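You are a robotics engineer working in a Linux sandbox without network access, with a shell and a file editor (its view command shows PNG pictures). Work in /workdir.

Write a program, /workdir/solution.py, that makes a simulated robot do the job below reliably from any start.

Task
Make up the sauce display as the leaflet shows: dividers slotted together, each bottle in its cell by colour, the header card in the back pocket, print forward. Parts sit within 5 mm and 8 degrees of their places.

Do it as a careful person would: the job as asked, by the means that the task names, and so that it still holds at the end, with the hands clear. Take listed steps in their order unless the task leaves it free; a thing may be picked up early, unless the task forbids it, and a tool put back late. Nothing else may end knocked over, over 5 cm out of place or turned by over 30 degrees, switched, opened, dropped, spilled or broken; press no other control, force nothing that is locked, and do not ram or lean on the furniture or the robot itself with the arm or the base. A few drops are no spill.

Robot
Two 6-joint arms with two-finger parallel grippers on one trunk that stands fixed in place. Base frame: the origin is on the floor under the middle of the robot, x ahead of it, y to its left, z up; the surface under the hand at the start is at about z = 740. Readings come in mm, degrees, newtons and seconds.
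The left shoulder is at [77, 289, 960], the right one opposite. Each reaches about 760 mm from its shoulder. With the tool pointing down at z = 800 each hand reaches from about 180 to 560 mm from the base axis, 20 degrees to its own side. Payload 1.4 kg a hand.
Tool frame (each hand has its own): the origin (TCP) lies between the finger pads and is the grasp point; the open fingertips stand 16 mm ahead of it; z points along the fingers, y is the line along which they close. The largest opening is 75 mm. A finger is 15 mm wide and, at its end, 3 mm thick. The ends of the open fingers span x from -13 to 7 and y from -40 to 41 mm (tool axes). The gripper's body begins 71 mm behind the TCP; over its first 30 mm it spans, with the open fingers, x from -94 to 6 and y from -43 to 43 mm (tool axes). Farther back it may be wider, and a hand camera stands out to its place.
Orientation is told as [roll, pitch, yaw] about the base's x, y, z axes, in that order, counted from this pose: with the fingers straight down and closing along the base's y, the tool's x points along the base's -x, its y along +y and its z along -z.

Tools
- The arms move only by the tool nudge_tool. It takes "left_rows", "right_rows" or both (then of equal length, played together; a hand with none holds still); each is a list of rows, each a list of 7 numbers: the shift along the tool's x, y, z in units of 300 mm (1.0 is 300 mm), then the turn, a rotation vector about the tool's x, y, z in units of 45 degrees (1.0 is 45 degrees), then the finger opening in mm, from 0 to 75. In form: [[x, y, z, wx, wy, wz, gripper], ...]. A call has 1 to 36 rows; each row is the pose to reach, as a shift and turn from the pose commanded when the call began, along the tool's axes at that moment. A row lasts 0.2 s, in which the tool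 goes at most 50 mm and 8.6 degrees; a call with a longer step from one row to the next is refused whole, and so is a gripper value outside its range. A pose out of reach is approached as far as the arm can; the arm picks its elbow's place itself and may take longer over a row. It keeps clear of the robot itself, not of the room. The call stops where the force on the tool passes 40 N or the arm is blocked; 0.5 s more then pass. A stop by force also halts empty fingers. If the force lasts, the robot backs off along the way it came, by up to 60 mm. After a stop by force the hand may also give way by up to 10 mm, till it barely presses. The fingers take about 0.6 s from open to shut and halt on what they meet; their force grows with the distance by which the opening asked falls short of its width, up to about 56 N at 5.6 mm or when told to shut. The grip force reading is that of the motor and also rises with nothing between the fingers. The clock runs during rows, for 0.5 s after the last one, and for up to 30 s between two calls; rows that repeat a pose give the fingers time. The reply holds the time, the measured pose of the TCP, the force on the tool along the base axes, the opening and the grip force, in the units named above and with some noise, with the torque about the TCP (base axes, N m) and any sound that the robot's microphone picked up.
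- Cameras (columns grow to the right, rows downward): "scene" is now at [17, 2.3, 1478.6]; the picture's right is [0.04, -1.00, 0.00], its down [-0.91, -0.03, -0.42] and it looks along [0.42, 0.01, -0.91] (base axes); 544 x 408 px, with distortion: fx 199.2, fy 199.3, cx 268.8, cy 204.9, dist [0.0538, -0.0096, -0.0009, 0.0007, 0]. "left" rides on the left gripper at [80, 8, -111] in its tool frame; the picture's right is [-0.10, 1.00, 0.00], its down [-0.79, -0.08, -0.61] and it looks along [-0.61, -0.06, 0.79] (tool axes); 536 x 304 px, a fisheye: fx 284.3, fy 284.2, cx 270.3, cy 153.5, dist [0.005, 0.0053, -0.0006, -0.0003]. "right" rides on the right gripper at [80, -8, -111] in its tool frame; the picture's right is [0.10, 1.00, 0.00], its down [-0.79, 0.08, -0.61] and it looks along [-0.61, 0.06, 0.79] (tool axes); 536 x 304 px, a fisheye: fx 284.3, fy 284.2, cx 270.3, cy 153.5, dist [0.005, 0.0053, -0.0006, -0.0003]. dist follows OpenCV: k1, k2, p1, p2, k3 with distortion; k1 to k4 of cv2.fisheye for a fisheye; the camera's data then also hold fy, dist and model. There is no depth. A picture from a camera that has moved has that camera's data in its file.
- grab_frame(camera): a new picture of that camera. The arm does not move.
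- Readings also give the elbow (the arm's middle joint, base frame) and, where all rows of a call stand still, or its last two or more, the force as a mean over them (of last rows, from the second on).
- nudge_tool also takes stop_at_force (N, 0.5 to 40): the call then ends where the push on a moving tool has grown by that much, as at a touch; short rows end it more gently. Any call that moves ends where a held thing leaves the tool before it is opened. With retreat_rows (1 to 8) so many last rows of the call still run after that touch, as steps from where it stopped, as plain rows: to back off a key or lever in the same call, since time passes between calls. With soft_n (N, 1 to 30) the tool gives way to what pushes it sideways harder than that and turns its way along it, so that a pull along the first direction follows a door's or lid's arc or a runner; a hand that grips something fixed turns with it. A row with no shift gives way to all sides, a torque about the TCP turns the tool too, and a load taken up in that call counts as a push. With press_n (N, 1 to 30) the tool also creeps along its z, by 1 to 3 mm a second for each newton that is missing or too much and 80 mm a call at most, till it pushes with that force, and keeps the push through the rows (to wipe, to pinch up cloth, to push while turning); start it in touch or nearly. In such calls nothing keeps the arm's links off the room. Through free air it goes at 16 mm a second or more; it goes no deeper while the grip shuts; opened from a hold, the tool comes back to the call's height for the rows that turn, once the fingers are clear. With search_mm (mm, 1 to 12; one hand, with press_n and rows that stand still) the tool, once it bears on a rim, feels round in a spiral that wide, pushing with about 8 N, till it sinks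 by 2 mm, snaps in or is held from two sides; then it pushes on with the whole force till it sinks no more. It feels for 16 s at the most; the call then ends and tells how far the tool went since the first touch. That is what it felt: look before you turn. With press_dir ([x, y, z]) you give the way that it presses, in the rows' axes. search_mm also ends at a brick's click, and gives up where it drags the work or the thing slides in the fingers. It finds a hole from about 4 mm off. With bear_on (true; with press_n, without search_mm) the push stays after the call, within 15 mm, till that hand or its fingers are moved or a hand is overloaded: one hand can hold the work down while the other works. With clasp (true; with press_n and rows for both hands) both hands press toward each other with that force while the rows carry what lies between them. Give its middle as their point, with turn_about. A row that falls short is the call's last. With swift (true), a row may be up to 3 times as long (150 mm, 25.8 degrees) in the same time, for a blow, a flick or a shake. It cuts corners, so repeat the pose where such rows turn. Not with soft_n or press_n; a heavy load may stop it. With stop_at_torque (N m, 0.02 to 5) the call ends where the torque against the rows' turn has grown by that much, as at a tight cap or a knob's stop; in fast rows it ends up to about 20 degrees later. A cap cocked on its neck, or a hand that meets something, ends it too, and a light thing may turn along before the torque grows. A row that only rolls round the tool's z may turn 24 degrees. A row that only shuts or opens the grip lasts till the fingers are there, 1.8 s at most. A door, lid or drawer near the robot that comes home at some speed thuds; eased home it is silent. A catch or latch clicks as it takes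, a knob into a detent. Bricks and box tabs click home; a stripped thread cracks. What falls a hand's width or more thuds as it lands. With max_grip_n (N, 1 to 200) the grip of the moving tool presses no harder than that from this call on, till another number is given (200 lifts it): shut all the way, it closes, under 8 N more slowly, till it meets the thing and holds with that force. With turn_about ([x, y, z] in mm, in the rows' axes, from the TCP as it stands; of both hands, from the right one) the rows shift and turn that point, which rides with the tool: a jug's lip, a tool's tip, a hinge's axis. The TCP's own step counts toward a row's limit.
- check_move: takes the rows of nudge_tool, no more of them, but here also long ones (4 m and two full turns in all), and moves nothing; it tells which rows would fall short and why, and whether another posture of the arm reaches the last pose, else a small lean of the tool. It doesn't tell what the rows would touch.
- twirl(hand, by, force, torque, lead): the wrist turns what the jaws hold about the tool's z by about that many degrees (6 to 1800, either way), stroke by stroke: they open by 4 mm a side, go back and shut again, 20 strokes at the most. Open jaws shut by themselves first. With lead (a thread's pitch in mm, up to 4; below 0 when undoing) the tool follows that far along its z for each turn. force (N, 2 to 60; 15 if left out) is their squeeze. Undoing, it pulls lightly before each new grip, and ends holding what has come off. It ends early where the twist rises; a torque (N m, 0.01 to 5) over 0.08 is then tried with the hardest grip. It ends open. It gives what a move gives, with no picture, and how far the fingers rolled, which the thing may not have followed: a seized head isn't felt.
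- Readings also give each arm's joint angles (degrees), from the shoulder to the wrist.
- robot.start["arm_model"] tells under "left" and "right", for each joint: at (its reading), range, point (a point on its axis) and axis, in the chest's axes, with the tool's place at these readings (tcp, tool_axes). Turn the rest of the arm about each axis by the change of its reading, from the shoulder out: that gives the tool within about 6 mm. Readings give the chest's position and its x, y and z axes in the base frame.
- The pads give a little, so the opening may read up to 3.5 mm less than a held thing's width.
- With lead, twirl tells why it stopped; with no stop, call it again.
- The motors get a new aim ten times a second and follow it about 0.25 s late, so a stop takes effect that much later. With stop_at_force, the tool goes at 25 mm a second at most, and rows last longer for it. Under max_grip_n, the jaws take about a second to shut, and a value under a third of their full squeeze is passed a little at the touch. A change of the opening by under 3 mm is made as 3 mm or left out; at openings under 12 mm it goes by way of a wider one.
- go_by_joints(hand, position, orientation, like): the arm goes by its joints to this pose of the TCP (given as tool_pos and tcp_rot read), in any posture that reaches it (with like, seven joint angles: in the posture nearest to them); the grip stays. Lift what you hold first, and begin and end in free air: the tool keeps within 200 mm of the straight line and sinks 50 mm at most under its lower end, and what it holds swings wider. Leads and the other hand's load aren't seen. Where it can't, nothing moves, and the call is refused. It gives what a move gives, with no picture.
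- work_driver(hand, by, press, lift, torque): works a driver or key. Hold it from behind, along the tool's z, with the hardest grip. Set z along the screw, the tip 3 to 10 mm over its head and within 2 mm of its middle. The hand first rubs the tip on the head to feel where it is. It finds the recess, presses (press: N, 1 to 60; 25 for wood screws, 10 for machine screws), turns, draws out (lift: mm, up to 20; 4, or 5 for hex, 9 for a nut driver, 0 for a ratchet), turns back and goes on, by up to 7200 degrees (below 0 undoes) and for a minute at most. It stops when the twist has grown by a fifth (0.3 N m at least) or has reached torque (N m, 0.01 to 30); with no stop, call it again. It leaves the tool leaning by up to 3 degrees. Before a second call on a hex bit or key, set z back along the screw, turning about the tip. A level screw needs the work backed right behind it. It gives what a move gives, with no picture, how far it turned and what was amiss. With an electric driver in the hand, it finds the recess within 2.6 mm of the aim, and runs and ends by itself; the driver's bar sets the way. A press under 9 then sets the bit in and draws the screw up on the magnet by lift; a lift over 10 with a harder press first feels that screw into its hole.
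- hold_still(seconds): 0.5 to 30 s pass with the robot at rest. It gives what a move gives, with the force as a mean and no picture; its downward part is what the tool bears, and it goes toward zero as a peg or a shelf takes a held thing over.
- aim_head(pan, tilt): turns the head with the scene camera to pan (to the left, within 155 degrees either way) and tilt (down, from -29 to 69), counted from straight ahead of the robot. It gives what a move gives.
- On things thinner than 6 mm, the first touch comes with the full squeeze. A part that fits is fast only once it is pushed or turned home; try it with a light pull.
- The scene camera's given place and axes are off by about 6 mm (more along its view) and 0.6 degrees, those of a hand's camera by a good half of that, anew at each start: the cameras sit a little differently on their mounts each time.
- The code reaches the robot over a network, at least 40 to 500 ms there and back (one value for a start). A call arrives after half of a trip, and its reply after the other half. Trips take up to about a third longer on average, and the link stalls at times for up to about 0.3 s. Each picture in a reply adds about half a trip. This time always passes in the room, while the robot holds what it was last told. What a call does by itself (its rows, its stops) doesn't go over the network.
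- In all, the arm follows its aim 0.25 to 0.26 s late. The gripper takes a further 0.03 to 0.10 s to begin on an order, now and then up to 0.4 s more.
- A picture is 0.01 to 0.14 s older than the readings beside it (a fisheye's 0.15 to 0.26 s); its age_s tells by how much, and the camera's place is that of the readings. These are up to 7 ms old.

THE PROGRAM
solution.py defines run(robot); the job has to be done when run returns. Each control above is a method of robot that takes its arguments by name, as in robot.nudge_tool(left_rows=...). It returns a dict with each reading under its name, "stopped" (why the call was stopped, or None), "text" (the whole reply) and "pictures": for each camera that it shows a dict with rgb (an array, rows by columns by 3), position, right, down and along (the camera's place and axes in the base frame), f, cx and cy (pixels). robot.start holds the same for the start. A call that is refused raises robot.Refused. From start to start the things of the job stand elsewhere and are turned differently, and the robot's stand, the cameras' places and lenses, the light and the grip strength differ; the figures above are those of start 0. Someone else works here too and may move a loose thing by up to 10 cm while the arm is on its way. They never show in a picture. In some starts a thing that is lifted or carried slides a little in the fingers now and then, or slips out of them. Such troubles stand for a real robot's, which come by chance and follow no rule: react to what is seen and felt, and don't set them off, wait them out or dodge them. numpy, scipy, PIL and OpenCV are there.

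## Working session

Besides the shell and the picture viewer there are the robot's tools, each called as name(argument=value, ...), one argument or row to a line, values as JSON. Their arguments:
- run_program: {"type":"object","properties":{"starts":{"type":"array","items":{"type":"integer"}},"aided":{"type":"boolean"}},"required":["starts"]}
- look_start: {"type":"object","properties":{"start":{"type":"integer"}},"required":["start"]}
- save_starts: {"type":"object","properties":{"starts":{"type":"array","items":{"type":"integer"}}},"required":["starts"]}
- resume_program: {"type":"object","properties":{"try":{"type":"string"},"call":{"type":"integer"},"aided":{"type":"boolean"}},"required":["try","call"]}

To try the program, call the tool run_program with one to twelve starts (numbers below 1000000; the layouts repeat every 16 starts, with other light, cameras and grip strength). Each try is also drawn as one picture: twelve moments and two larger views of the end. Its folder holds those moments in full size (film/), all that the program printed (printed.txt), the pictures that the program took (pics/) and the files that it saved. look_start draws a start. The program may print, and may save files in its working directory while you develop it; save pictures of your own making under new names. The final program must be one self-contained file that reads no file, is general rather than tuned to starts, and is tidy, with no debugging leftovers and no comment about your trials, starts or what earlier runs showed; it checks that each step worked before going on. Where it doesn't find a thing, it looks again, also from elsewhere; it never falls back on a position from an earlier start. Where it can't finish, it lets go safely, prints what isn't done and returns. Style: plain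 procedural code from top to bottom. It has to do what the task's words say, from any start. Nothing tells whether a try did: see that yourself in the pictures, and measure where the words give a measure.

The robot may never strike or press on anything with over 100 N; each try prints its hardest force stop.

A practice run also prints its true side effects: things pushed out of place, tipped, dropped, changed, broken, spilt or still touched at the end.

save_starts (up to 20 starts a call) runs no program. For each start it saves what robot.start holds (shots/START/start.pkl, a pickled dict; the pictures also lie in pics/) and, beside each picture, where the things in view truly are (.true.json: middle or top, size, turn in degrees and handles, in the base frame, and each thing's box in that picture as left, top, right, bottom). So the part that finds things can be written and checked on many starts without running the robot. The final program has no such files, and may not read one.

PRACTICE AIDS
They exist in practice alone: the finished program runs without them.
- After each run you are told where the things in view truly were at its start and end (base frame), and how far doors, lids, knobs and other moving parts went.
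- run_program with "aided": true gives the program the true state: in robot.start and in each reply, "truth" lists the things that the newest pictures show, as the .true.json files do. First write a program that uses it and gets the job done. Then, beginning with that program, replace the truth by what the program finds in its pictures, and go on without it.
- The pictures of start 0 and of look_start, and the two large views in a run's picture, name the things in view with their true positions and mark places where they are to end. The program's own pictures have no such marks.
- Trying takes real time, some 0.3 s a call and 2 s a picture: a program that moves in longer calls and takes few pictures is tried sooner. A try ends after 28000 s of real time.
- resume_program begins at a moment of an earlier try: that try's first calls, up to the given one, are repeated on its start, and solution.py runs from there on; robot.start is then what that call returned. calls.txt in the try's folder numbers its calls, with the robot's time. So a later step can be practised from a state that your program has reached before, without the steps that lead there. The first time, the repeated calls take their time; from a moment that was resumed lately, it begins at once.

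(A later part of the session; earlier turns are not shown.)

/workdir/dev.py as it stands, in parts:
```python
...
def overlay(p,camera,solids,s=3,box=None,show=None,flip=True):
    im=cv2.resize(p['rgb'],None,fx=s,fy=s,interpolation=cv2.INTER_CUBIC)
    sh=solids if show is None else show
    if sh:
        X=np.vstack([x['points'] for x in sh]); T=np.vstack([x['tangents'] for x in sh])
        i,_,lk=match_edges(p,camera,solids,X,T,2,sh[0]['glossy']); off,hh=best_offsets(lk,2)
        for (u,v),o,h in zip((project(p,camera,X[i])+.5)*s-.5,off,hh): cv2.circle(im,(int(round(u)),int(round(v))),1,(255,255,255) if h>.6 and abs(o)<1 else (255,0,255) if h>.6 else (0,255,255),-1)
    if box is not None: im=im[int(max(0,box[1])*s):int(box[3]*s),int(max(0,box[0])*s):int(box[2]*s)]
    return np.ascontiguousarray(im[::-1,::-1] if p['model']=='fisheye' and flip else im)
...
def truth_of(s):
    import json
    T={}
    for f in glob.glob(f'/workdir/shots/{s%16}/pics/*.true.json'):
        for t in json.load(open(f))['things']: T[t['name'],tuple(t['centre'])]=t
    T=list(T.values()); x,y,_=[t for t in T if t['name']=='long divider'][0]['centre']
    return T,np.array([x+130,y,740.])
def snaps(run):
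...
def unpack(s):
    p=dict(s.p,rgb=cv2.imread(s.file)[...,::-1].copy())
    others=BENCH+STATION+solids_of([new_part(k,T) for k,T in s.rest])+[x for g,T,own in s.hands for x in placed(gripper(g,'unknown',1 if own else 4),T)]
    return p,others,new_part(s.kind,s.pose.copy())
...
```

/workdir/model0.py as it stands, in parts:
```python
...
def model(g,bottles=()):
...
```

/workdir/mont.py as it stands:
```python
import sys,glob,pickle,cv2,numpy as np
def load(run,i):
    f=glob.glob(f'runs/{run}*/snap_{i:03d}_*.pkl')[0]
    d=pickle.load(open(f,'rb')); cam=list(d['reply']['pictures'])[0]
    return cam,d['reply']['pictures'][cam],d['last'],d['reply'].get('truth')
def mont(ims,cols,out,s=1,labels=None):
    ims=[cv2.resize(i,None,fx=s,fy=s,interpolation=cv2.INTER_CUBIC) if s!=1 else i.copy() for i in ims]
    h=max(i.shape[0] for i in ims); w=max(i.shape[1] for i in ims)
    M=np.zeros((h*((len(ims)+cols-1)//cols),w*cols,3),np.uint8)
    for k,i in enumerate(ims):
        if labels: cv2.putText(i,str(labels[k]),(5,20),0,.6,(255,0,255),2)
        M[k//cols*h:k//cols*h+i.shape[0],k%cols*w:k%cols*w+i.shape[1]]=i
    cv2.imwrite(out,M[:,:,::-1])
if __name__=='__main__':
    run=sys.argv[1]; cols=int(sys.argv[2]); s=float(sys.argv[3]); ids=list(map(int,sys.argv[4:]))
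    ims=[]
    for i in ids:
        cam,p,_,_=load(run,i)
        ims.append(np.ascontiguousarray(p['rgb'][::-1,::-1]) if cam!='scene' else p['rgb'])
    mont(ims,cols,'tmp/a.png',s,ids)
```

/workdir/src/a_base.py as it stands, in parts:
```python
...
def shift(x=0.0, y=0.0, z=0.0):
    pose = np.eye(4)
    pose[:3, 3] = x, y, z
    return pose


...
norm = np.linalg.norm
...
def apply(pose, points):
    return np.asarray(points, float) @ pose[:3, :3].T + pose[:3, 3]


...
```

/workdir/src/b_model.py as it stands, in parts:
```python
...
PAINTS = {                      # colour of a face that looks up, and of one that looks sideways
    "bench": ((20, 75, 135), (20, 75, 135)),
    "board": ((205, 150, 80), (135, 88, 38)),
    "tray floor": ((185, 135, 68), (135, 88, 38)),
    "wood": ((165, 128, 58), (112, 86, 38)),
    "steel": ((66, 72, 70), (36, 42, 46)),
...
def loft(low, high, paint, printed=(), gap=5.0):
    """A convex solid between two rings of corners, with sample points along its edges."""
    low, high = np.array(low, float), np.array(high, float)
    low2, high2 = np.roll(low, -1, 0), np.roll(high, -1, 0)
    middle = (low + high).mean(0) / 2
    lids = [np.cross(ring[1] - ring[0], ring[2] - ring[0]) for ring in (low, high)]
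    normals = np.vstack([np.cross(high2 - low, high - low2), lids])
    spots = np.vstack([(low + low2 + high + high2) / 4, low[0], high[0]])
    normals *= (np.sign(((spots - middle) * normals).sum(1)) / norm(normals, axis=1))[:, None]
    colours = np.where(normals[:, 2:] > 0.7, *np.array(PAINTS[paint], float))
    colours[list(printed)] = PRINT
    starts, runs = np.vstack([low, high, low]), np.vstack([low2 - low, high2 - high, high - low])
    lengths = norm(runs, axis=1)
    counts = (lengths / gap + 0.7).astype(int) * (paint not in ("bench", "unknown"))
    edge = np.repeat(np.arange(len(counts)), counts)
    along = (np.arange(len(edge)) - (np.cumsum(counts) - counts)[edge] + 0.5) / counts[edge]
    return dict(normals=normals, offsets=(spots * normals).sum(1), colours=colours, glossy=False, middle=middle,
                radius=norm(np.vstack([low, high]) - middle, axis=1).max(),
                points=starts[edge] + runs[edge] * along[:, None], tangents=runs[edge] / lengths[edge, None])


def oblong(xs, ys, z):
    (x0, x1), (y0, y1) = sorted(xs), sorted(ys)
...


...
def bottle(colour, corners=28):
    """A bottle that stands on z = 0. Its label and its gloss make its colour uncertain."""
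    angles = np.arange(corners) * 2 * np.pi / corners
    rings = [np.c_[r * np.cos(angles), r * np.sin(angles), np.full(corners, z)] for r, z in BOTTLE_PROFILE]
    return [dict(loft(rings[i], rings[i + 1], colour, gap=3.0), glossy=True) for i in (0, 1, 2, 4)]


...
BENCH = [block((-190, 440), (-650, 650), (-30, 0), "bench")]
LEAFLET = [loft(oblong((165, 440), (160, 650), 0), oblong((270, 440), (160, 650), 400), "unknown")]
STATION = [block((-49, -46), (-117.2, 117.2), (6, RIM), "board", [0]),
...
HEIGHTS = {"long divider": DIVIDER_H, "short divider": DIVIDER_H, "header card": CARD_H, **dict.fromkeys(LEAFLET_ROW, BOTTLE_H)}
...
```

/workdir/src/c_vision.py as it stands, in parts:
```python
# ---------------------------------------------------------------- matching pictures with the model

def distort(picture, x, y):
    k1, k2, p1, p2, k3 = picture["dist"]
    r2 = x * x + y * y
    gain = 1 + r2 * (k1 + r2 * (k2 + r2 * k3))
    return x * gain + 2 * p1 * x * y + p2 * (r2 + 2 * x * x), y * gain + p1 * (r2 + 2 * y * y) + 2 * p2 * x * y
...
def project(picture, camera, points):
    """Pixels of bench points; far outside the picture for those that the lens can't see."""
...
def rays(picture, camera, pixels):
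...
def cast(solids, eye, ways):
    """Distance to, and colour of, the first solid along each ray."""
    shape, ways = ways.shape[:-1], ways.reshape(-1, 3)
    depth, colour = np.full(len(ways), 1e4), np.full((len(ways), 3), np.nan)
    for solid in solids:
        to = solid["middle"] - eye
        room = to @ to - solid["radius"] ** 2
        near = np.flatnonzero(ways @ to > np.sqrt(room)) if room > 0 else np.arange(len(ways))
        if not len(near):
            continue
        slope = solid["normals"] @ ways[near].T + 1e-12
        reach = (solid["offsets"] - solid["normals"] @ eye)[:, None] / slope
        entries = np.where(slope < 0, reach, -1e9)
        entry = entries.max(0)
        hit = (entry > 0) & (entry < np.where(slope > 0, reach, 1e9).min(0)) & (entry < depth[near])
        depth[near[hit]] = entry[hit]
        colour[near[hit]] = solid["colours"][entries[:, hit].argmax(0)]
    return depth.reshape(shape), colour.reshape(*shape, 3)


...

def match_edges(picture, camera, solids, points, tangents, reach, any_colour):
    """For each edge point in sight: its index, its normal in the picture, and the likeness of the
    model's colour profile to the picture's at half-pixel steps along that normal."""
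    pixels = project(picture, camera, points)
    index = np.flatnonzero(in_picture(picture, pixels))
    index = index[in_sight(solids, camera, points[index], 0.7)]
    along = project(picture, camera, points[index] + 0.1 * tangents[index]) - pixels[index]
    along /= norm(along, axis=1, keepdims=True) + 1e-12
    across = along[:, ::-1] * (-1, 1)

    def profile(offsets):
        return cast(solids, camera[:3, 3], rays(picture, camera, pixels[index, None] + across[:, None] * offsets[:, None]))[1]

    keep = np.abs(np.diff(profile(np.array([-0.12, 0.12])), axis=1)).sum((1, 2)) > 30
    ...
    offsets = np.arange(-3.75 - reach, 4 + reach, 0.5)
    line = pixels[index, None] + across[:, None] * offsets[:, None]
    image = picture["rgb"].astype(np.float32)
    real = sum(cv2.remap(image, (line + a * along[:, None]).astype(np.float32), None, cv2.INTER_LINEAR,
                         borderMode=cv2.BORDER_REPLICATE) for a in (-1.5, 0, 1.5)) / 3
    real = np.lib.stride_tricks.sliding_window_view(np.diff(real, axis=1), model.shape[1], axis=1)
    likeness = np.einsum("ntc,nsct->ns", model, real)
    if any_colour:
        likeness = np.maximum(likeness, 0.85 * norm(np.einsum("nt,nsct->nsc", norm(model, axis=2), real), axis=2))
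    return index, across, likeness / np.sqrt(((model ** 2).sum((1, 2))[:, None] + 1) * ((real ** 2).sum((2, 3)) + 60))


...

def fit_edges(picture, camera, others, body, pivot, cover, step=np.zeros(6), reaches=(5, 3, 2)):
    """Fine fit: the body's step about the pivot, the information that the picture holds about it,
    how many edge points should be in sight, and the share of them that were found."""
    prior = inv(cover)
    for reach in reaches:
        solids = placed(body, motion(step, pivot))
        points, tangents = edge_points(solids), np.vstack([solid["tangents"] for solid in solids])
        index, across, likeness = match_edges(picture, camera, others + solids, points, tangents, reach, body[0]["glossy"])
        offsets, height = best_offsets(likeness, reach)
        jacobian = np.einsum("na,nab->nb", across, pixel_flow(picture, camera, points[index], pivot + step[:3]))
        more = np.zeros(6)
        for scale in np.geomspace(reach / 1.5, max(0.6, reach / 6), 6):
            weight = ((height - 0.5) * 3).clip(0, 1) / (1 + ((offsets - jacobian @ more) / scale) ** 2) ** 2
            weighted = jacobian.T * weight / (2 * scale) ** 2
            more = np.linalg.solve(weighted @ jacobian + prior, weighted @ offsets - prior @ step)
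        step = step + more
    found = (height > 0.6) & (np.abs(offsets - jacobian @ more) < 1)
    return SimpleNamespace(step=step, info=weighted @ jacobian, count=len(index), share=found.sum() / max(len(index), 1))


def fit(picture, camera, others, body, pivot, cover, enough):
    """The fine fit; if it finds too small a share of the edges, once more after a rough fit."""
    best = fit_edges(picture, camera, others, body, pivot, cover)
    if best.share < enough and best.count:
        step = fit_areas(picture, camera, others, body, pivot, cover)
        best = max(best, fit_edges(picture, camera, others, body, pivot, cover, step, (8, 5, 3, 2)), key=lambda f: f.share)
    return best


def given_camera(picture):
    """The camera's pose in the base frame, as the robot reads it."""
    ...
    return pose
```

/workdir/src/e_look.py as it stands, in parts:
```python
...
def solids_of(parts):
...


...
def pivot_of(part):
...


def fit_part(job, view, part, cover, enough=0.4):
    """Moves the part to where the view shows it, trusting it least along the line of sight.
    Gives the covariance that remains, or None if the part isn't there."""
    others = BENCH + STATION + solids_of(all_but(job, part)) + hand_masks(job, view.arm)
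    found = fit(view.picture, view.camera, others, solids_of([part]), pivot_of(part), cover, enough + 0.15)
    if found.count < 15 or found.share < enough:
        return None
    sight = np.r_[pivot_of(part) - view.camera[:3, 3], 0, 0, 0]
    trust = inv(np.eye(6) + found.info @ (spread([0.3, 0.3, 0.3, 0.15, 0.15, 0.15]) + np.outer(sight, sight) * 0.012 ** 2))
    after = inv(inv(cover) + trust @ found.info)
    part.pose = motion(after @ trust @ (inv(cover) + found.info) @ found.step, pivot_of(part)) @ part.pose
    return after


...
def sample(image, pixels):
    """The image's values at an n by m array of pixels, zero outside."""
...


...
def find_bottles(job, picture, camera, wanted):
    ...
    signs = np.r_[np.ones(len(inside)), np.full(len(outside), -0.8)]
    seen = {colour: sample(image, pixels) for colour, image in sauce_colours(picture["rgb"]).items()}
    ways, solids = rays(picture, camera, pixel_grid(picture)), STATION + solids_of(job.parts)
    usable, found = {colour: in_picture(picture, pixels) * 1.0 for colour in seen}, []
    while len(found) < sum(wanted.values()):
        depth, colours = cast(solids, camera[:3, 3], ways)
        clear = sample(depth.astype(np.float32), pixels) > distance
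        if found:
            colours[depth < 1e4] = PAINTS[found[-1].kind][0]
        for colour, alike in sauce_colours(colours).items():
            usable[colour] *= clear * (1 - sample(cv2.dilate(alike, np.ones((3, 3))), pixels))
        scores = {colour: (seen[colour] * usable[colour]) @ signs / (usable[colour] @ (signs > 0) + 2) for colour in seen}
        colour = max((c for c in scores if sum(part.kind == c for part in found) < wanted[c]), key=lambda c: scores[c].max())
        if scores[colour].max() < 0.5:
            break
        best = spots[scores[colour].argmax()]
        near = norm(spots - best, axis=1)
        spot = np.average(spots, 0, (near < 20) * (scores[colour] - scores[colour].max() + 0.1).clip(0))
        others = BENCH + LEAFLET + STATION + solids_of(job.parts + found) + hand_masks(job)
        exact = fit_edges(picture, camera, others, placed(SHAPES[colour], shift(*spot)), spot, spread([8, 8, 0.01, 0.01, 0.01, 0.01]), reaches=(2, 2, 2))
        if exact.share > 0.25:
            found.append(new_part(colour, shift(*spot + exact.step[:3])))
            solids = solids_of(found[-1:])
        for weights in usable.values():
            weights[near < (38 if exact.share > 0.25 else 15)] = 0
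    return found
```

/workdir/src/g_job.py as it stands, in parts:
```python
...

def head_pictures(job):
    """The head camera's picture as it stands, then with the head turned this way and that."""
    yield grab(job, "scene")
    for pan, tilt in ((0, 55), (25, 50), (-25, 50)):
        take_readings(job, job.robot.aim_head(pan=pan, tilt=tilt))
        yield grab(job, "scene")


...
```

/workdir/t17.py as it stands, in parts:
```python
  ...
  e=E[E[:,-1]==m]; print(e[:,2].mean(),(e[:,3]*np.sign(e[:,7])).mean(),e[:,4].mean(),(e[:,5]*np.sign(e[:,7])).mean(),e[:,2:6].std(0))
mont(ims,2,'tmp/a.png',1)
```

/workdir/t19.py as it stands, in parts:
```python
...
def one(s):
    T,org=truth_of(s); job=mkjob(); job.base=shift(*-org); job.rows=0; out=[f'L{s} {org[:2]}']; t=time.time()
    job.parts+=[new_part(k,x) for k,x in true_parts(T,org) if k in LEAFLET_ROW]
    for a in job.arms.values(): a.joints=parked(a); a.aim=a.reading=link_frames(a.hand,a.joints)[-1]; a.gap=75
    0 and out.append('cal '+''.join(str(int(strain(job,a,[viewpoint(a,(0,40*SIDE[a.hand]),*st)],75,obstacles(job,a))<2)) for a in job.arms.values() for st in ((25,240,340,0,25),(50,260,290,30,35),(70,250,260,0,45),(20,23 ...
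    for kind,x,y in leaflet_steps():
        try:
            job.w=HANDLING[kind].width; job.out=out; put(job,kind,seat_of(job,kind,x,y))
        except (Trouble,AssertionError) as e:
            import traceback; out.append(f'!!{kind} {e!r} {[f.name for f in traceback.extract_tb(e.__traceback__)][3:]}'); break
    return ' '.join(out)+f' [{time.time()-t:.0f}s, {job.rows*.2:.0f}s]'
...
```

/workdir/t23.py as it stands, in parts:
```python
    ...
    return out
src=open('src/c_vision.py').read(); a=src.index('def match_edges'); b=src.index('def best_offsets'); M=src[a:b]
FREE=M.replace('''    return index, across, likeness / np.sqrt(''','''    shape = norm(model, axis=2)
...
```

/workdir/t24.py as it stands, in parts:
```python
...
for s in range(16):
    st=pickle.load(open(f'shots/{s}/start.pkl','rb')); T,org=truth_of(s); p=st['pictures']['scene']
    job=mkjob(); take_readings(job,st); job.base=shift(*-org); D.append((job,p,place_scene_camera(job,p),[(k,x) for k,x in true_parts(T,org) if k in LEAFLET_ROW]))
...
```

```bash
cd /workdir; grep -n "=====\|TROUBLE\|^\[[0-9]*\] plan" runs/012_start24/trace.txt | cut -c1-170 | tail -12; grep " NO " runs/012_start24/trace.txt | tail -6 | cut -c1-150;  grep " NO \|plan" runs/012_start22/trace.txt | tail -7 | cut -c1-150; cat > t25.py <<'E'
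from dev import *
out=[]
for run,ns in (('012_start24',(-6,-5)),('012_start22',(-6,-5))):
    S=snaps(run)
    for s in [S[n] for n in ns]:
        p,others,pt=unpack(s); im=overlay(p,s.cam,others+solids_of([pt]),1.2,show=solids_of([pt])); cv2.putText(im,str(s.n),(3,14),0,.5,(255,255,255),1); out.append(im)
im=np.vstack([np.hstack(out[i:i+2]) for i in range(0,len(out),2)])
cv2.imwrite('tmp/a.png',im[...,::-1])
E
python3 t25.py
```

```text
308:[215] ===== ck 4 short divider real 397s
313:[219] plan green right cost 0.11 hold [  0.   0. 105.] tilt 25 angle 30 skew 0 part [ -16.5 -194.8    0. ] seat [ -40. -320.    0.]
366:[257] plan short divider right cost 2.30 hold [  0. -30.  59.] tilt 40 angle 180 skew 0 part [  95. -195.    6.] seat [  0.  -23.    9.5]
419:[295] ===== ck 5 short divider real 534s
423:[299] plan short divider left cost 1.51 hold [  0. -30.  59.] tilt 22 angle 180 skew 0 part [ 95. 195.   6.] seat [ 0.  24.4  9.5]
433:[304] TROUBLE the part is not where it was 
439:[311] ===== ck 6 short divider real 558s
443:[314] plan short divider left cost 1.51 hold [  0. -30.  59.] tilt 22 angle 180 skew 0 part [ 95. 195.   6.] seat [ 0.  24.4  9.5]
453:[319] TROUBLE the part is not where it was 
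459:[326] ===== ck 7 short divider real 582s
463:[329] plan short divider left cost 1.51 hold [  0. -30.  59.] tilt 22 angle 180 skew 0 part [ 95. 195.   6.] seat [ 0.  24.4  9.5]
473:[334] TROUBLE the part is not where it was 
[303]   part short divider by left NO n56 sh0.36 step [ 0.  -0.1  0.   0.1 -0.  -0. ] foot [ 95. 195.   6.] up [0. 0.] est-true [0. 0. 0.] tilt 0 yaw 
[304]   part short divider by right NO n64 sh0.39 step [-0.1 -0.1 -0.1  0.  -0.  -0. ] foot [ 95. 195.   6.] up [0. 0.] est-true [0. 0. 0.] tilt 0 yaw
[318]   part short divider by left NO n54 sh0.37 step [-0.  -0.2  0.   0.1 -0.  -0. ] foot [ 95. 195.   6.] up [0. 0.] est-true [0. 0. 0.] tilt 0 yaw 
[319]   part short divider by right NO n62 sh0.37 step [-0.3 -0.  -0.1 -0.   0.  -0. ] foot [ 95. 195.   6.] up [0. 0.] est-true [0. 0. 0.] tilt 0 yaw
[333]   part short divider by left NO n55 sh0.33 step [-0.  -0.2  0.   0.1 -0.  -0. ] foot [ 95. 195.   6.] up [0. 0.] est-true [0. 0. 0.] tilt 0 yaw 
[334]   part short divider by right NO n64 sh0.39 step [-0.  -0.  -0.1  0.   0.  -0. ] foot [ 95. 195.   6.] up [0. 0.] est-true [0. 0. 0.] tilt 0 yaw
[664]   part header card by right NO n15 sh0.00 step [ 0.  -0.1  0.  -0.  -0.  -0. ] foot [125.   0.   6.] up [0. 0.] est-true [0.  0.  0.5] tilt 0 ya
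[674] plan header card left cost 2.55 hold [  0.  80. 171.] tilt 89 angle 0 skew 18 part [125.   0.   6.] seat [51.2  0.   9.5]
[677]   part header card by left NO n13 sh0.15 step [ 0.   0.1 -0.  -0.   0.  -0. ] foot [125.   0.   6.] up [0. 0.] est-true [0.  0.  0.5] tilt 0 yaw
[678]   part header card by right NO n16 sh0.06 step [ 0.  -0.3  0.  -0.  -0.  -0. ] foot [125.   0.   6.] up [0. 0.] est-true [0.  0.  0.5] tilt 0 ya
[688] plan header card left cost 2.55 hold [  0.  80. 171.] tilt 89 angle 0 skew 18 part [125.   0.   6.] seat [51.2  0.   9.5]
[691]   part header card by left NO n13 sh0.15 step [-0.  -0.3 -0.   0.  -0.   0. ] foot [125.   0.   6.] up [0. 0.] est-true [0.  0.  0.5] tilt 0 yaw
[692]   part header card by right NO n15 sh0.07 step [-0.  0. -0.  0.  0.  0.] foot [125.   0.   6.] up [0. 0.] est-true [0.  0.  0.5] tilt 0 yaw -90.
```

View /workdir/tmp/a.png

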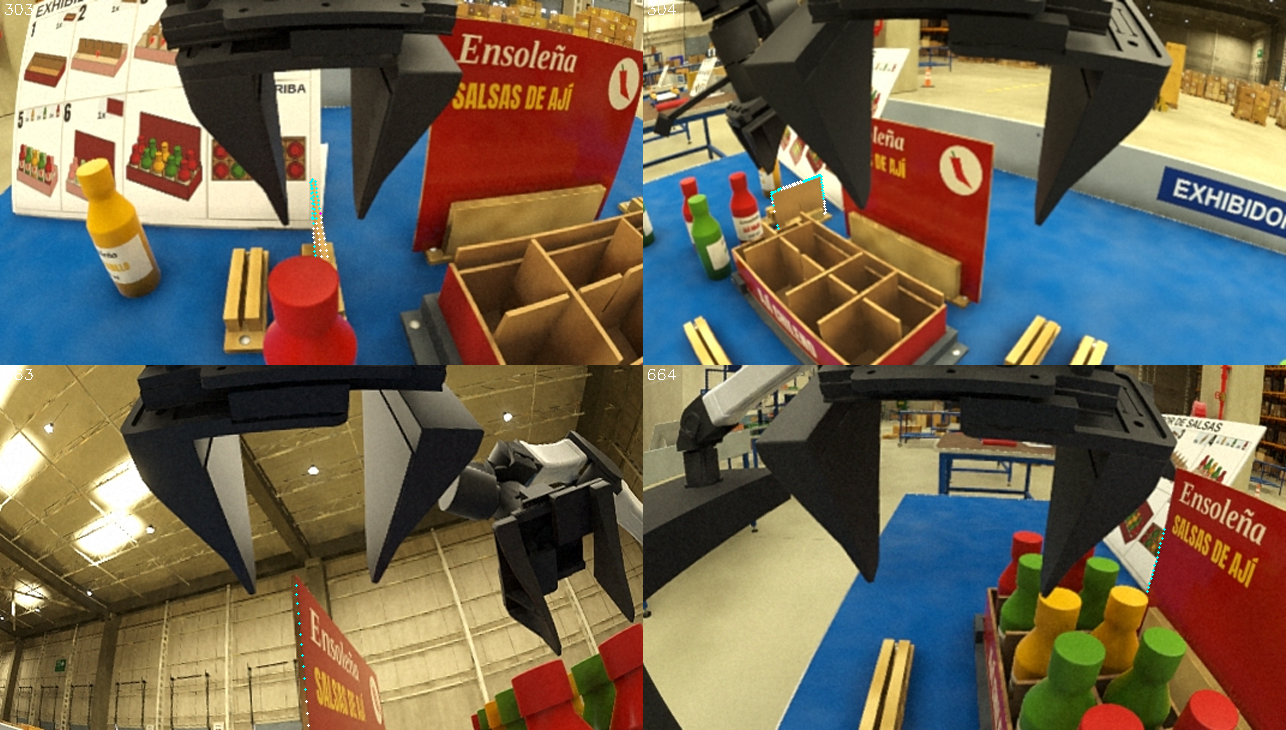

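```bash
cd /workdir; cat > t26.py <<'E'
from dev import *
for s in range(16):
    T,org=truth_of(s)
    for t in T:
        if t['name']=='leaflet': print(s,np.array(t['centre'])-org,{k:v for k,v in t.items() if k not in('name','centre','box')})
print(set(t['name'] for t in T))
for t in T:
    if t['name'] in('header card','red sauce bottle','display tray'): print(t)
E
python3 t26.py | cut -c1-330
```

```text
{'red sauce bottle', 'yellow sauce bottle', 'green sauce bottle', 'long divider', 'header card', 'short divider'}
{'name': 'header card', 'centre': [590.0, 100.0, 838.0], 'size': [231.0, 3.0, 185.0], 'yaw': -90.0, 'tilt': 0, 'foot_top_z': [746.0, 931.0], 'box': [191, 186, 261, 283]}
{'name': 'red sauce bottle', 'centre': [320.0, 343.0, 796.0], 'size': [41.0, 41.0, 112.0], 'yaw': 96.0, 'tilt': 0, 'foot_top_z': [740.0, 852.0], 'box': [314, 15, 367, 69]}
{'name': 'red sauce bottle', 'centre': [466.0, 311.0, 796.0], 'size': [41.0, 41.0, 112.0], 'yaw': -103.0, 'tilt': 0, 'foot_top_z': [740.0, 852.0], 'box': [297, 111, 330, 177]}
{'name': 'red sauce bottle', 'centre': [338.0, -99.0, 796.0], 'size': [41.0, 41.0, 112.0], 'yaw': -114.0, 'tilt': 0, 'foot_top_z': [740.0, 852.0], 'box': [12, 78, 68, 134]}
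{'name': 'red sauce bottle', 'centre': [474.0, -146.0, 796.0], 'size': [41.0, 41.0, 112.0], 'yaw': -83.0, 'tilt': 0, 'foot_top_z': [740.0, 852.0], 'box': [36, 152, 76, 204]}
```

```bash
cd /workdir; cat > t26.py <<'E'
from dev import *
out=[]
for s in (0,1,2,4,6,8,9,14,15):
    st=pickle.load(open(f'shots/{s}/start.pkl','rb')); T,org=truth_of(s); p=st['pictures']['scene']; cam=shift(*-org)@given_camera(p)
    X,Y=np.meshgrid(np.arange(600,-250,-3.),np.arange(750,-600,-3.),indexing='ij')
    im=sample(p['rgb'],project(p,cam,np.dstack([X,Y,0*X])))
    for x in (0,165,200,300,440): cv2.line(im,(0,int((600-x)/3)),(12,int((600-x)/3)),(255,255,0))
    for y in (0,160,650): cv2.line(im,(int((750-y)/3),0),(int((750-y)/3),120),(255,0,255))
    cv2.putText(im,f'{s} {org[:2]}',(3,270),0,.5,(255,255,255),1); out.append(im)
cv2.imwrite('tmp/a.png',np.vstack([np.hstack(out[i:i+3]) for i in (0,3,6)])[...,::-1])
E
python3 t26.py | cut -c1-330
```

```text
(no output)
```

View /workdir/tmp/a.png

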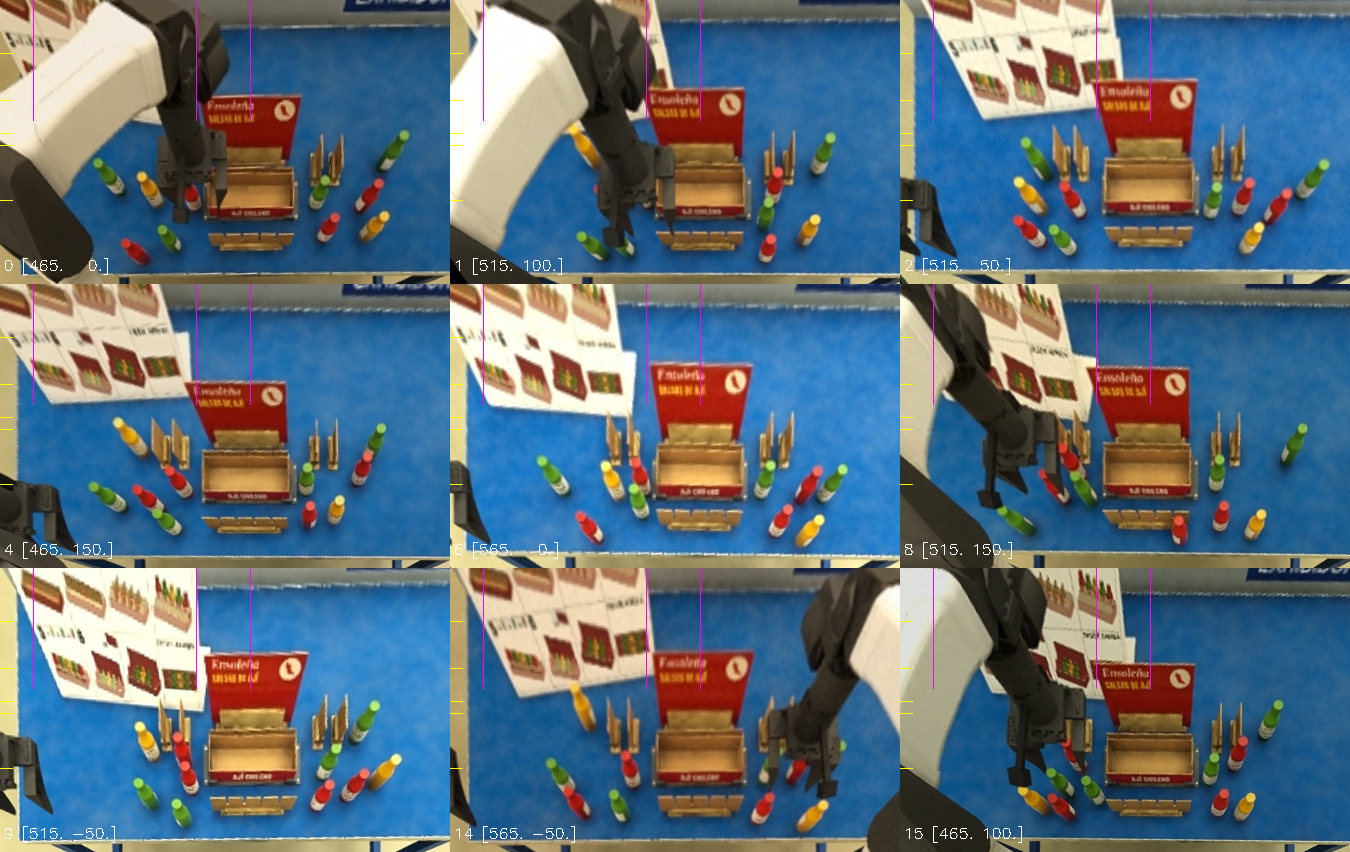

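```bash
cd /workdir; cat > events.py <<'E'
# events.py RUNPREFIX... : things moved while not held, slides in the fingers, drops (needs aided runs)
import pickle,sys,glob,numpy as np
from scipy.spatial.transform import Rotation as Ro
for pre in sys.argv[1:]:
  for d in sorted(glob.glob(f'runs/{pre}*')):
    try: L,st=pickle.load(open(d+'/log.pkl','rb'))
    except Exception: continue
    print('==',d); known=[]; held={}; lifts=0
    for n,name,k,r in L:
        T=[t for t in r.get('truth') or [] if 'bottle' in t['name'] or 'divider' in t['name'] or 'header' in t['name']]
        if 'left_tool_pos' not in r: continue
        for h in('left','right'):
            pos=np.array(r[h+'_tool_pos']); R=Ro.from_euler('xyz',r[h+'_tcp_rot'],degrees=True).as_matrix(); rows=k.get(h+'_rows')
            if rows and rows[-1][6]>0: held.pop(h,None)
            if rows and rows[-1][6]==0 and T:
                if r['stopped']: print(n,h,'STOP',r['stopped'][:70],'held',held.get(h,[0])[0],'rise',np.round(pos-held[h][2]) if h in held else '', 'lift#',lifts); held.pop(h,None); continue
                if h not in held:
                    t=min(T,key=lambda t:np.linalg.norm(np.array(t['centre'])+(0,0,t['size'][2]/2)-pos)); held[h]=[t['name'],R.T@(t['centre']-pos),pos]; lifts+=1
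                else:
                    c=[t for t in T if t['name']==held[h][0]]
                    if not c: continue
                    t=min(c,key=lambda t:np.linalg.norm(np.array(t['centre'])-pos-R@held[h][1])); rel=R.T@(t['centre']-pos); dd=R@(rel-held[h][1])
                    if np.linalg.norm(dd)>6 and (dd[2]<-4 or np.linalg.norm(dd)>11): print(n,h,'slide',t['name'],np.round(dd),'tilt',t['tilt'],'rise',np.round(pos-held[h][2]),'gap',r[h+'_finger_gap'],'lift#',lifts)
                    held[h][1]=rel
        tools=[np.array(r[h+'_tool_pos']) for h in held]
        for t in T:
            c=np.array(t['centre']); same=[q for q in known if q[0]==t['name']]
            near=min(same,key=lambda q:np.linalg.norm(q[1]-c)) if same else None
            if any(np.linalg.norm(c-x)<150 for x in tools) or n<30:
                if near is None or np.linalg.norm(near[1]-c)>8: known.append([t['name'],c])
            elif near is None or np.linalg.norm(near[1]-c)>12:
                print(n,'new place',t['name'],c,'tilt',t['tilt'],'from',None if near is None else near[1]); known.append([t['name'],c])
    print('lifts',lifts)
E
python3 events.py 012 011 010 009
```

```text
== runs/012_start17
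363 left slide short divider [-0. 11. -2.] tilt 0 rise [ -94. -226.  125.] gap 2.3 lift# 7
405 left slide yellow sauce bottle [ 0. 13. -2.] tilt 2 rise [ -91. -320.   94.] gap 24.1 lift# 8
443 left slide green sauce bottle [ -4.  -1. -20.] tilt 5 rise [-5. -2. 25.] gap 23.2 lift# 9
461 left STOP stopped in row 5 (left hand): the held thing left the tool; the comman held green sauce bottle rise [ 188. -260.  120.] lift# 9
461 new place green sauce bottle [591. 139. 824.] tilt 108 from [539. 157. 875.]
465 new place green sauce bottle [599. 135. 760.] tilt 90 from [591. 139. 824.]
534 right STOP stopped in row 5 (right hand): the held thing left the tool; the comma held green sauce bottle rise [ 0.  0. 98.] lift# 11
lifts 12
== runs/012_start18
315 right slide yellow sauce bottle [ 2. -4. -5.] tilt 2 rise [129. 250. 172.] gap 24.2 lift# 8
743 right slide header card [ 2. -3. -7.] tilt 4 rise [-1.  1. 50.] gap 2.9 lift# 18
lifts 18
== runs/012_start22
440 right slide red sauce bottle [ 2.  5. -4.] tilt 1 rise [117. 121. 128.] gap 24.0 lift# 11
lifts 16
== runs/012_start24
109 right slide short divider [-4.  4. -4.] tilt 0 rise [-225.  148.  124.] gap 2.4 lift# 3
lifts 6
== runs/011_start0
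232 new place long divider [466.   0. 784.] tilt 0 from None
232 new place short divider [466.  23. 784.] tilt 2 from None
232 new place short divider [466.  70. 784.] tilt 0 from [466.  23. 784.]
232 new place short divider [466. -24. 784.] tilt 0 from [466.  23. 784.]
232 new place short divider [466. -71. 784.] tilt 0 from [466. -24. 784.]
232 new place header card [590.   0. 838.] tilt 0 from None
232 new place red sauce bottle [296. 321. 796.] tilt 0 from None
232 new place red sauce bottle [453. 165. 796.] tilt 0 from [296. 321. 796.]
232 new place green sauce bottle [330. 227. 796.] tilt 0 from None
232 new place green sauce bottle [504. 392. 796.] tilt 0 from [330. 227. 796.]
232 new place yellow sauce bottle [ 360. -342.  796.] tilt 0 from None
232 new place yellow sauce bottle [468. 279. 796.] tilt 0 from [ 360. -342.  796.]
232 new place green sauce bottle [ 454. -191.  796.] tilt 0 from [330. 227. 796.]
232 new place green sauce bottle [ 568. -394.  796.] tilt 0 from [ 454. -191.  796.]
232 new place red sauce bottle [ 358. -215.  796.] tilt 0 from [453. 165. 796.]
232 new place red sauce bottle [ 444. -329.  796.] tilt 0 from [ 358. -215.  796.]
247 right slide yellow sauce bottle [  7. -12.  -0.] tilt 1 rise [120. 350.  98.] gap 24.1 lift# 1
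lifts 7
== runs/010_start0
64 new place long divider [467.  -1. 784.] tilt 1 from None
64 new place short divider [560. 195. 780.] tilt 0 from None
64 new place short divider [ 560. -195.  780.] tilt 0 from [560. 195. 780.]
64 new place short divider [ 560. -250.  780.] tilt 0 from [ 560. -195.  780.]
64 new place header card [590.   0. 838.] tilt 0 from None
64 new place red sauce bottle [296. 321. 796.] tilt 0 from None
64 new place red sauce bottle [453. 165. 796.] tilt 0 from [296. 321. 796.]
64 new place green sauce bottle [330. 227. 796.] tilt 0 from None
64 new place green sauce bottle [504. 392. 796.] tilt 0 from [330. 227. 796.]
64 new place yellow sauce bottle [ 360. -342.  796.] tilt 0 from None
64 new place yellow sauce bottle [468. 279. 796.] tilt 0 from [ 360. -342.  796.]
64 new place green sauce bottle [ 454. -191.  796.] tilt 0 from [330. 227. 796.]
64 new place green sauce bottle [ 568. -394.  796.] tilt 0 from [ 454. -191.  796.]
64 new place red sauce bottle [ 358. -215.  796.] tilt 0 from [453. 165. 796.]
64 new place red sauce bottle [ 444. -329.  796.] tilt 0 from [ 358. -215.  796.]
67 new place short divider [560. 250. 780.] tilt 0 from [560. 195. 780.]
247 right slide yellow sauce bottle [  7. -12.   0.] tilt 1 rise [120. 348.  98.] gap 24.1 lift# 5
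lifts 5
== runs/009_start0
lifts 2
```

```bash
cd /workdir; cp -r src tmp/src_v12; python3 - <<'E'
import re
p='src/c_vision.py'; s=open(p).read()
s=s.replace('''    model's colour profile to the picture's at half-pixel steps along that normal."""''','''    model's colour profile to the picture's at half-pixel steps along that normal. With any_colour, a
    profile of the right shape counts too, as for a glossy bottle or a board in front of the leaflet."""''')
s=s.replace('''        return cast(solids, camera[:3, 3], rays(picture, camera, pixels[index, None] + across[:, None] * offsets[:, None]))[1]
''','''        depth, colour = cast(solids, camera[:3, 3], rays(picture, camera, pixels[index, None] + across[:, None] * offsets[:, None]))
        return np.where(depth[..., None] < FAR, colour, PAINTS["backdrop"][0] if any_colour else np.nan)
''')
s=s.replace('''        likeness = np.maximum(likeness, 0.85 * norm(np.einsum("nt,nsct->nsc", norm(model, axis=2), real), axis=2))
''','''        main = model[np.arange(len(model)), norm(model, axis=2).argmax(1)]
        shape = np.einsum("ntc,nc->nt", model, main) / (norm(main, axis=1, keepdims=True) + 1e-6)
        likeness = np.maximum(likeness, 0.85 * norm(np.einsum("nt,nsct->nsc", shape, real), axis=2))
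''')
s=s.replace("np.full(len(ways), 1e4)","np.full(len(ways), FAR)")
s=s.replace("step=np.zeros(6), reaches=(5, 3, 2)):","step=np.zeros(6), reaches=(5, 3, 2), any_colour=False):")
s=s.replace('reach, body[0]["glossy"])','reach, any_colour)')
s=s.replace("def fit(picture, camera, others, body, pivot, cover, enough):","def fit(picture, camera, others, body, pivot, cover, enough, any_colour=False):")
s=s.replace("    best = fit_edges(picture, camera, others, body, pivot, cover)\n","    best = fit_edges(picture, camera, others, body, pivot, cover, any_colour=any_colour)\n")
s=s.replace("step, (8, 5, 3, 2)), key","step, (8, 5, 3, 2), any_colour), key")
s=s.replace("# ---------------------------------------------------------------- matching pictures with the model\n\n","# ---------------------------------------------------------------- matching pictures with the model\n\nFAR = 1e4                       # the depth of a ray that meets nothing\n\n\n")
open(p,'w').write(s)
p='src/b_model.py'; s=open(p).read()
s=s.replace(" glossy=False,","").replace('[dict(loft(rings[i], rings[i + 1], colour, gap=3.0), glossy=True) for','[loft(rings[i], rings[i + 1], colour, gap=3.0) for').replace(" Its label and its gloss make its colour uncertain.","")
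s=s.replace("oblong((165, 440), (160, 650), 0), oblong((270, 440), (160, 650), 400)","oblong((165, 440), (40, 650), 0), oblong((270, 440), (40, 650), 400)")
open(p,'w').write(s)
p='src/e_look.py'; s=open(p).read()
s=s.replace("cover, enough + 0.15)","cover, enough + 0.15, True)").replace("reaches=(2, 2, 2))\n        if exact","reaches=(2, 2, 2), any_colour=True)\n        if exact").replace("depth < 1e4","depth < FAR")
open(p,'w').write(s)
E
sed -i "s/sh\[0\]\['glossy'\]/True/" dev.py
cat > t27.py <<'E'
from dev import *
from multiprocessing import Pool
def true_pose(s):
    c=[t for t in s.truth if t['name'].startswith(s.kind)]
    pv=apply(s.pose,(0,0,HEIGHTS[s.kind]/2)); t=min(c,key=lambda t:norm(t['centre']-s.org-pv)); return np.array(t['centre'])-s.org
def one(s):
    p,others,pt=unpack(s); r=[]
    for ac in (False,True):
        f=fit_edges(p,s.cam,others,solids_of([pt]),pivot_of(pt),s.args[0],any_colour=ac); e=pivot_of(pt)+f.step[:3]-true_pose(s)
        sight=pivot_of(pt)-s.cam[:3,3]; sight/=norm(sight); r+=[f.count,f.share,norm(e-sight*(e@sight)),abs(e@sight)]
    return r
for kind in ('long divider','short divider','header card','green'):
    S=[s for run in ('012_start17','012_start18','012_start22','012_start24') for s in snaps(run) if s.kind==kind]
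    R=np.array(Pool(2).map(one,S)); ok=R[:,0]>=15
    print(kind,len(S),ok.sum(),(R[:,4]>=15).sum(),'mean',R[ok].mean(0),'p10 share',np.percentile(R[ok][:,[1,5]],10,axis=0),'p90 err',np.percentile(R[ok][:,[2,3,6,7]],90,axis=0))
    if kind=='header card':
        for s,r in list(zip(S,R))[:8]+list(zip(S,R))[-4:]: print(s.run,s.n,r)
E
python3 t27.py
```

```text
long divider 32 28 28 mean [96.39  0.67  0.52  0.42 97.54  0.78  0.52  0.42] p10 share [0.19 0.57] p90 err [1.04 0.82 1.01 0.82]
short divider 217 111 113 mean [50.8   0.67  0.62  0.61 51.65  0.81  0.67  0.65] p10 share [0.33 0.62] p90 err [1.16 1.17 1.33 1.2 ]
header card 50 5 30 mean [15.2   0.41  0.45  0.29 58.6   0.96  0.27  0.13] p10 share [0.   0.93] p90 err [0.46 0.35 0.36 0.24]
012_start18 734 [ 7.    0.29  0.53  0.11 86.    0.55  0.67  1.46]
012_start18 735 [15.    1.    0.44  0.32 56.    0.98  0.23  0.26]
012_start18 737 [ 6.    0.    0.51  0.17 92.    0.67  0.65  0.7 ]
012_start18 738 [15.    1.    0.44  0.29 52.    0.98  0.18  0.22]
012_start18 746 [ 0.    0.    5.61  5.18 47.    0.96  3.62  3.76]
012_start18 746 [8.   0.12 5.85 5.12 8.   0.12 5.85 5.12]
012_start18 746 [ 0.    0.    5.61  5.18 46.    0.98  0.75  0.18]
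012_start18 746 [9.   0.11 7.61 6.27 9.   0.11 7.85 6.41]
012_start22 677 [13.    0.15  0.5   0.1  86.    0.67  0.45  2.03]
012_start22 678 [16.    0.    0.46  0.37 61.    0.93  0.27  0.07]
012_start22 691 [13.    0.15  0.51  0.25 87.    0.77  0.45  1.91]
012_start22 692 [15.    0.07  0.46  0.2  62.    0.97  0.42  0.02]
green 146 140 140 mean [86.44  0.44  1.77  1.24 90.81  0.71  1.76  1.21] p10 share [0.18 0.52] p90 err [1.79 2.69 1.67 2.45]
```

```bash
cd /workdir; cat > t28.py <<'E'
import re,glob,numpy as np,sys
for f in sorted(glob.glob(f'runs/{sys.argv[1]}*/trace.txt')):
    seq=None; print(f)
    for l in open(f):
        if ' plan ' in l: kind=l.split()[2]
        if '-- lower' in l: seq=[]
        elif seq is not None and ('-- ' in l or 'TROUBLE' in l or re.search(r' n([5-9]|\d\d) at',l)):
            print(kind[:5],' '.join(f'{-s:.0f}' for s,z in seq),'| z',seq[-1][1] if seq else '', 'OK' if 'let_go' in l or 'check' in l else 'FAIL'); seq=None
        elif seq is not None and 'lag' in l and 'foot' in l:
            g=lambda k:[float(x) for x in re.search(k+r' \[([^]]*)\]',l).group(1).split()]
            seq.append((g('lag')[2],g('foot')[2]))
E
python3 t28.py 012
```

```text
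runs/012_start17/trace.txt
long 2 2 3 2 2 2 1 2 1 1 3 5 | z 8.9 OK
red -5 -2 -2 -1 -4 -1 -1 -1 -1 -0 -1 -1 -1 -1 2 | z 0.1 OK
short 2 4 1 3 4 3 5 6 5 4 8 | z 56.7 FAIL
short 3 4 4 1 4 4 5 5 6 10 | z 56.8 FAIL
short 1 1 3 4 3 4 4 3 5 6 10 | z 56.2 FAIL
short 4 4 5 4 4 4 5 5 5 10 | z 56.4 FAIL
short 3 5 5 2 4 3 4 4 5 4 4 2 7 4 6 5 | z 9.5 OK
short 4 2 2 0 -0 2 1 3 2 3 2 1 3 3 2 8 13 | z 10.7 OK
green -1 -2 -0 -0 -1 -3 -2 0 -1 -1 -0 -0 -0 -0 1 | z -0.3 OK
short 6 3 2 -1 1 0 4 4 4 3 2 1 4 5 2 5 | z 10.2 OK
short 3 2 3 -0 2 2 3 2 3 3 2 2 2 3 3 4 8 | z 9.1 OK
yello -7 -6 -4 -6 -4 -5 -4 -6 -4 -3 -4 -3 -3 -4 -2 3 8 | z 10.2 OK
green -3 2 7 12 | z 74.6 FAIL
green -4 -8 -8 -2 -3 -2 -2 -3 -4 -4 -5 -2 -3 -1 -2 3 | z 9.8 OK
green -6 -12 -7 -2 3 9 | z 75.9 FAIL
green -10 -13 -11 -10 -6 -5 -1 4 9 | z 75.2 FAIL
green -7 -13 -8 -3 2 7 12 | z 75.8 FAIL
green -12 -13 -12 -9 -4 1 6 11 | z 75.3 FAIL
green -9 -13 -9 -3 2 7 12 | z 75.7 FAIL
runs/012_start18/trace.txt
long 2 4 3 3 3 4 4 2 2 2 3 4 | z 10.1 OK
red -8 -10 -9 -9 -4 -4 -3 -3 -4 -4 -3 -2 -2 -1 3 8 | z 2.1 OK
short 5 3 3 4 1 4 3 3 3 2 1 2 3 4 3 6 | z 9.3 OK
short 0 0 0 -1 0 3 3 5 2 5 5 4 4 4 6 8 13 | z 10.1 OK
green -5 -4 -4 -2 -3 0 -1 -1 -1 -1 -2 -2 -2 -1 1 | z 0.2 OK
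short 5 4 4 4 4 4 4 4 4 2 2 2 4 5 5 | z 10.0 OK
short 2 -3 -2 -3 2 1 3 2 -0 3 3 4 5 5 6 10 | z 10.2 OK
yello -7 -12 -11 -9 -8 -7 -8 -5 -7 -6 -5 -4 -4 -3 -3 2 | z 10.3 OK
green -3 -4 -4 -1 5 10 | z 77.0 FAIL
green -2 -4 -2 -7 -4 -8 -6 -6 -4 -3 -3 -2 -1 -2 -2 | z 10.3 OK
green -9 -11 -8 -3 2 8 13 | z 75.7 FAIL
green -6 -2 -4 -4 -2 -7 -3 -4 -3 -4 -3 -2 -2 -2 1 | z 9.9 OK
red -3 -5 -1 -5 -6 -3 -7 -6 -4 -3 -2 -2 -2 -2 -0 -0 | z 10.3 OK
red -9 -8 -8 -2 -4 -3 -8 -4 -4 -2 -2 -1 -1 -2 -0 -1 | z 10.1 OK
yello -7 -5 -8 -7 -6 -5 -3 -2 -2 -1 -1 -2 -2 -0 2 8 | z 9.9 OK
green -2 -7 -8 -5 -0 5 10 | z 76.3 FAIL
green -4 -6 -7 -6 -4 -1 -2 -1 -1 -2 -2 -1 -1 -2 2 | z 9.6 OK
green -2 -4 -2 -2 -2 -4 -5 -3 -4 -4 -4 -3 -4 -4 -2 3 | z 10.3 OK
red -3 -5 -7 -8 -5 -4 -2 -1 -2 -1 -1 -2 -1 -1 1 | z 9.5 OK
red -7 -6 -4 -3 -2 -5 -2 -4 -4 -2 -1 -1 1 0 -1 -1 2 | z 9.7 OK
heade -4 1 3 5 3 4 2 8 13 | z 57.0 FAIL
heade -1 2 3 4 3 6 10 | z 66.3 FAIL
heade 0 2 6 3 5 1 5 1 6 12 | z 57.7 FAIL
heade -1 3 3 3 5 4 8 | z 67.6 FAIL
heade 0 3 4 2 4 3 6 10 | z 67.5 FAIL
runs/012_start22/trace.txt
long 2 2 -2 -2 -2 3 4 2 2 3 2 1 | z 10.0 OK
short 1 5 3 3 4 4 5 4 3 3 3 4 4 3 4 8 | z 9.8 OK
short -4 -3 2 4 3 2 2 4 3 2 2 3 2 6 4 4 9 | z 10.1 OK
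short -0 -3 -0 1 2 2 4 4 4 2 2 2 1 4 3 4 | z 10.2 OK
yello -4 -2 -2 -0 -0 -2 -1 0 -0 -1 -1 -0 -0 -1 -1 3 | z -0.0 OK
short 5 3 4 4 4 4 5 4 5 5 2 2 4 5 5 | z 10.2 OK
yello -8 -12 -7 -12 -7 -6 -7 -7 -6 -5 -6 -7 -6 -4 | z 10.1 OK
green -6 -11 -12 -13 -9 -6 -6 -2 -7 -6 -5 -1 -4 -2 2 | z 10.2 OK
green -7 -11 -9 -7 -6 -6 -6 -7 -6 -6 -6 -7 -7 -4 | z 9.8 OK
red -7 -8 -10 -6 -8 -4 -5 -5 -4 -4 -3 -3 -2 -3 -2 | z 10.2 OK
red -10 -11 -12 -10 -8 -4 -6 -5 -10 -8 -8 -4 -5 -4 -4 -3 -4 1 | z 10.0 OK
yello -4 -6 -11 -11 -10 -11 -6 -2 -4 -4 -2 -4 -2 -3 2 | z 10.1 OK
green -5 -5 -4 -3 -4 -3 -4 -5 -4 -4 -3 -4 -4 -4 | z 10.3 OK
green -7 -6 -8 -7 -5 -6 -6 -5 -5 -5 -6 -5 -5 -6 -2 | z 9.7 OK
red -5 -7 -9 -9 -8 -4 -3 -2 -2 -3 -2 -2 -1 -2 -2 3 | z 9.4 OK
red -4 -6 -5 -5 -5 -4 -5 -6 -4 -5 -5 -5 -5 -4 | z 10.3 OK
runs/012_start24/trace.txt
long 3 3 0 2 3 1 1 2 2 1 1 3 5 | z 9.6 OK
red -1 -2 0 0 1 -0 -0 -0 -2 -0 0 -1 -0 1 0 | z -0.6 OK
short 6 4 6 6 2 2 1 0 4 3 2 3 3 5 5 10 | z 10.1 OK
short 2 2 1 2 3 3 2 3 5 10 | z 57.4 FAIL
short 2 2 3 3 3 3 2 3 5 10 | z 56.6 FAIL
short 0 2 3 3 3 2 1 1 1 1 2 3 2 2 2 6 | z 9.4 OK
green -4 -3 -2 -0 -2 -0 -0 -0 -1 1 1 1 0 1 0 3 | z 0.1 OK
short 2 -2 -4 -1 -0 0 4 4 4 2 3 4 4 2 5 6 6 | z 10.2 OK
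```

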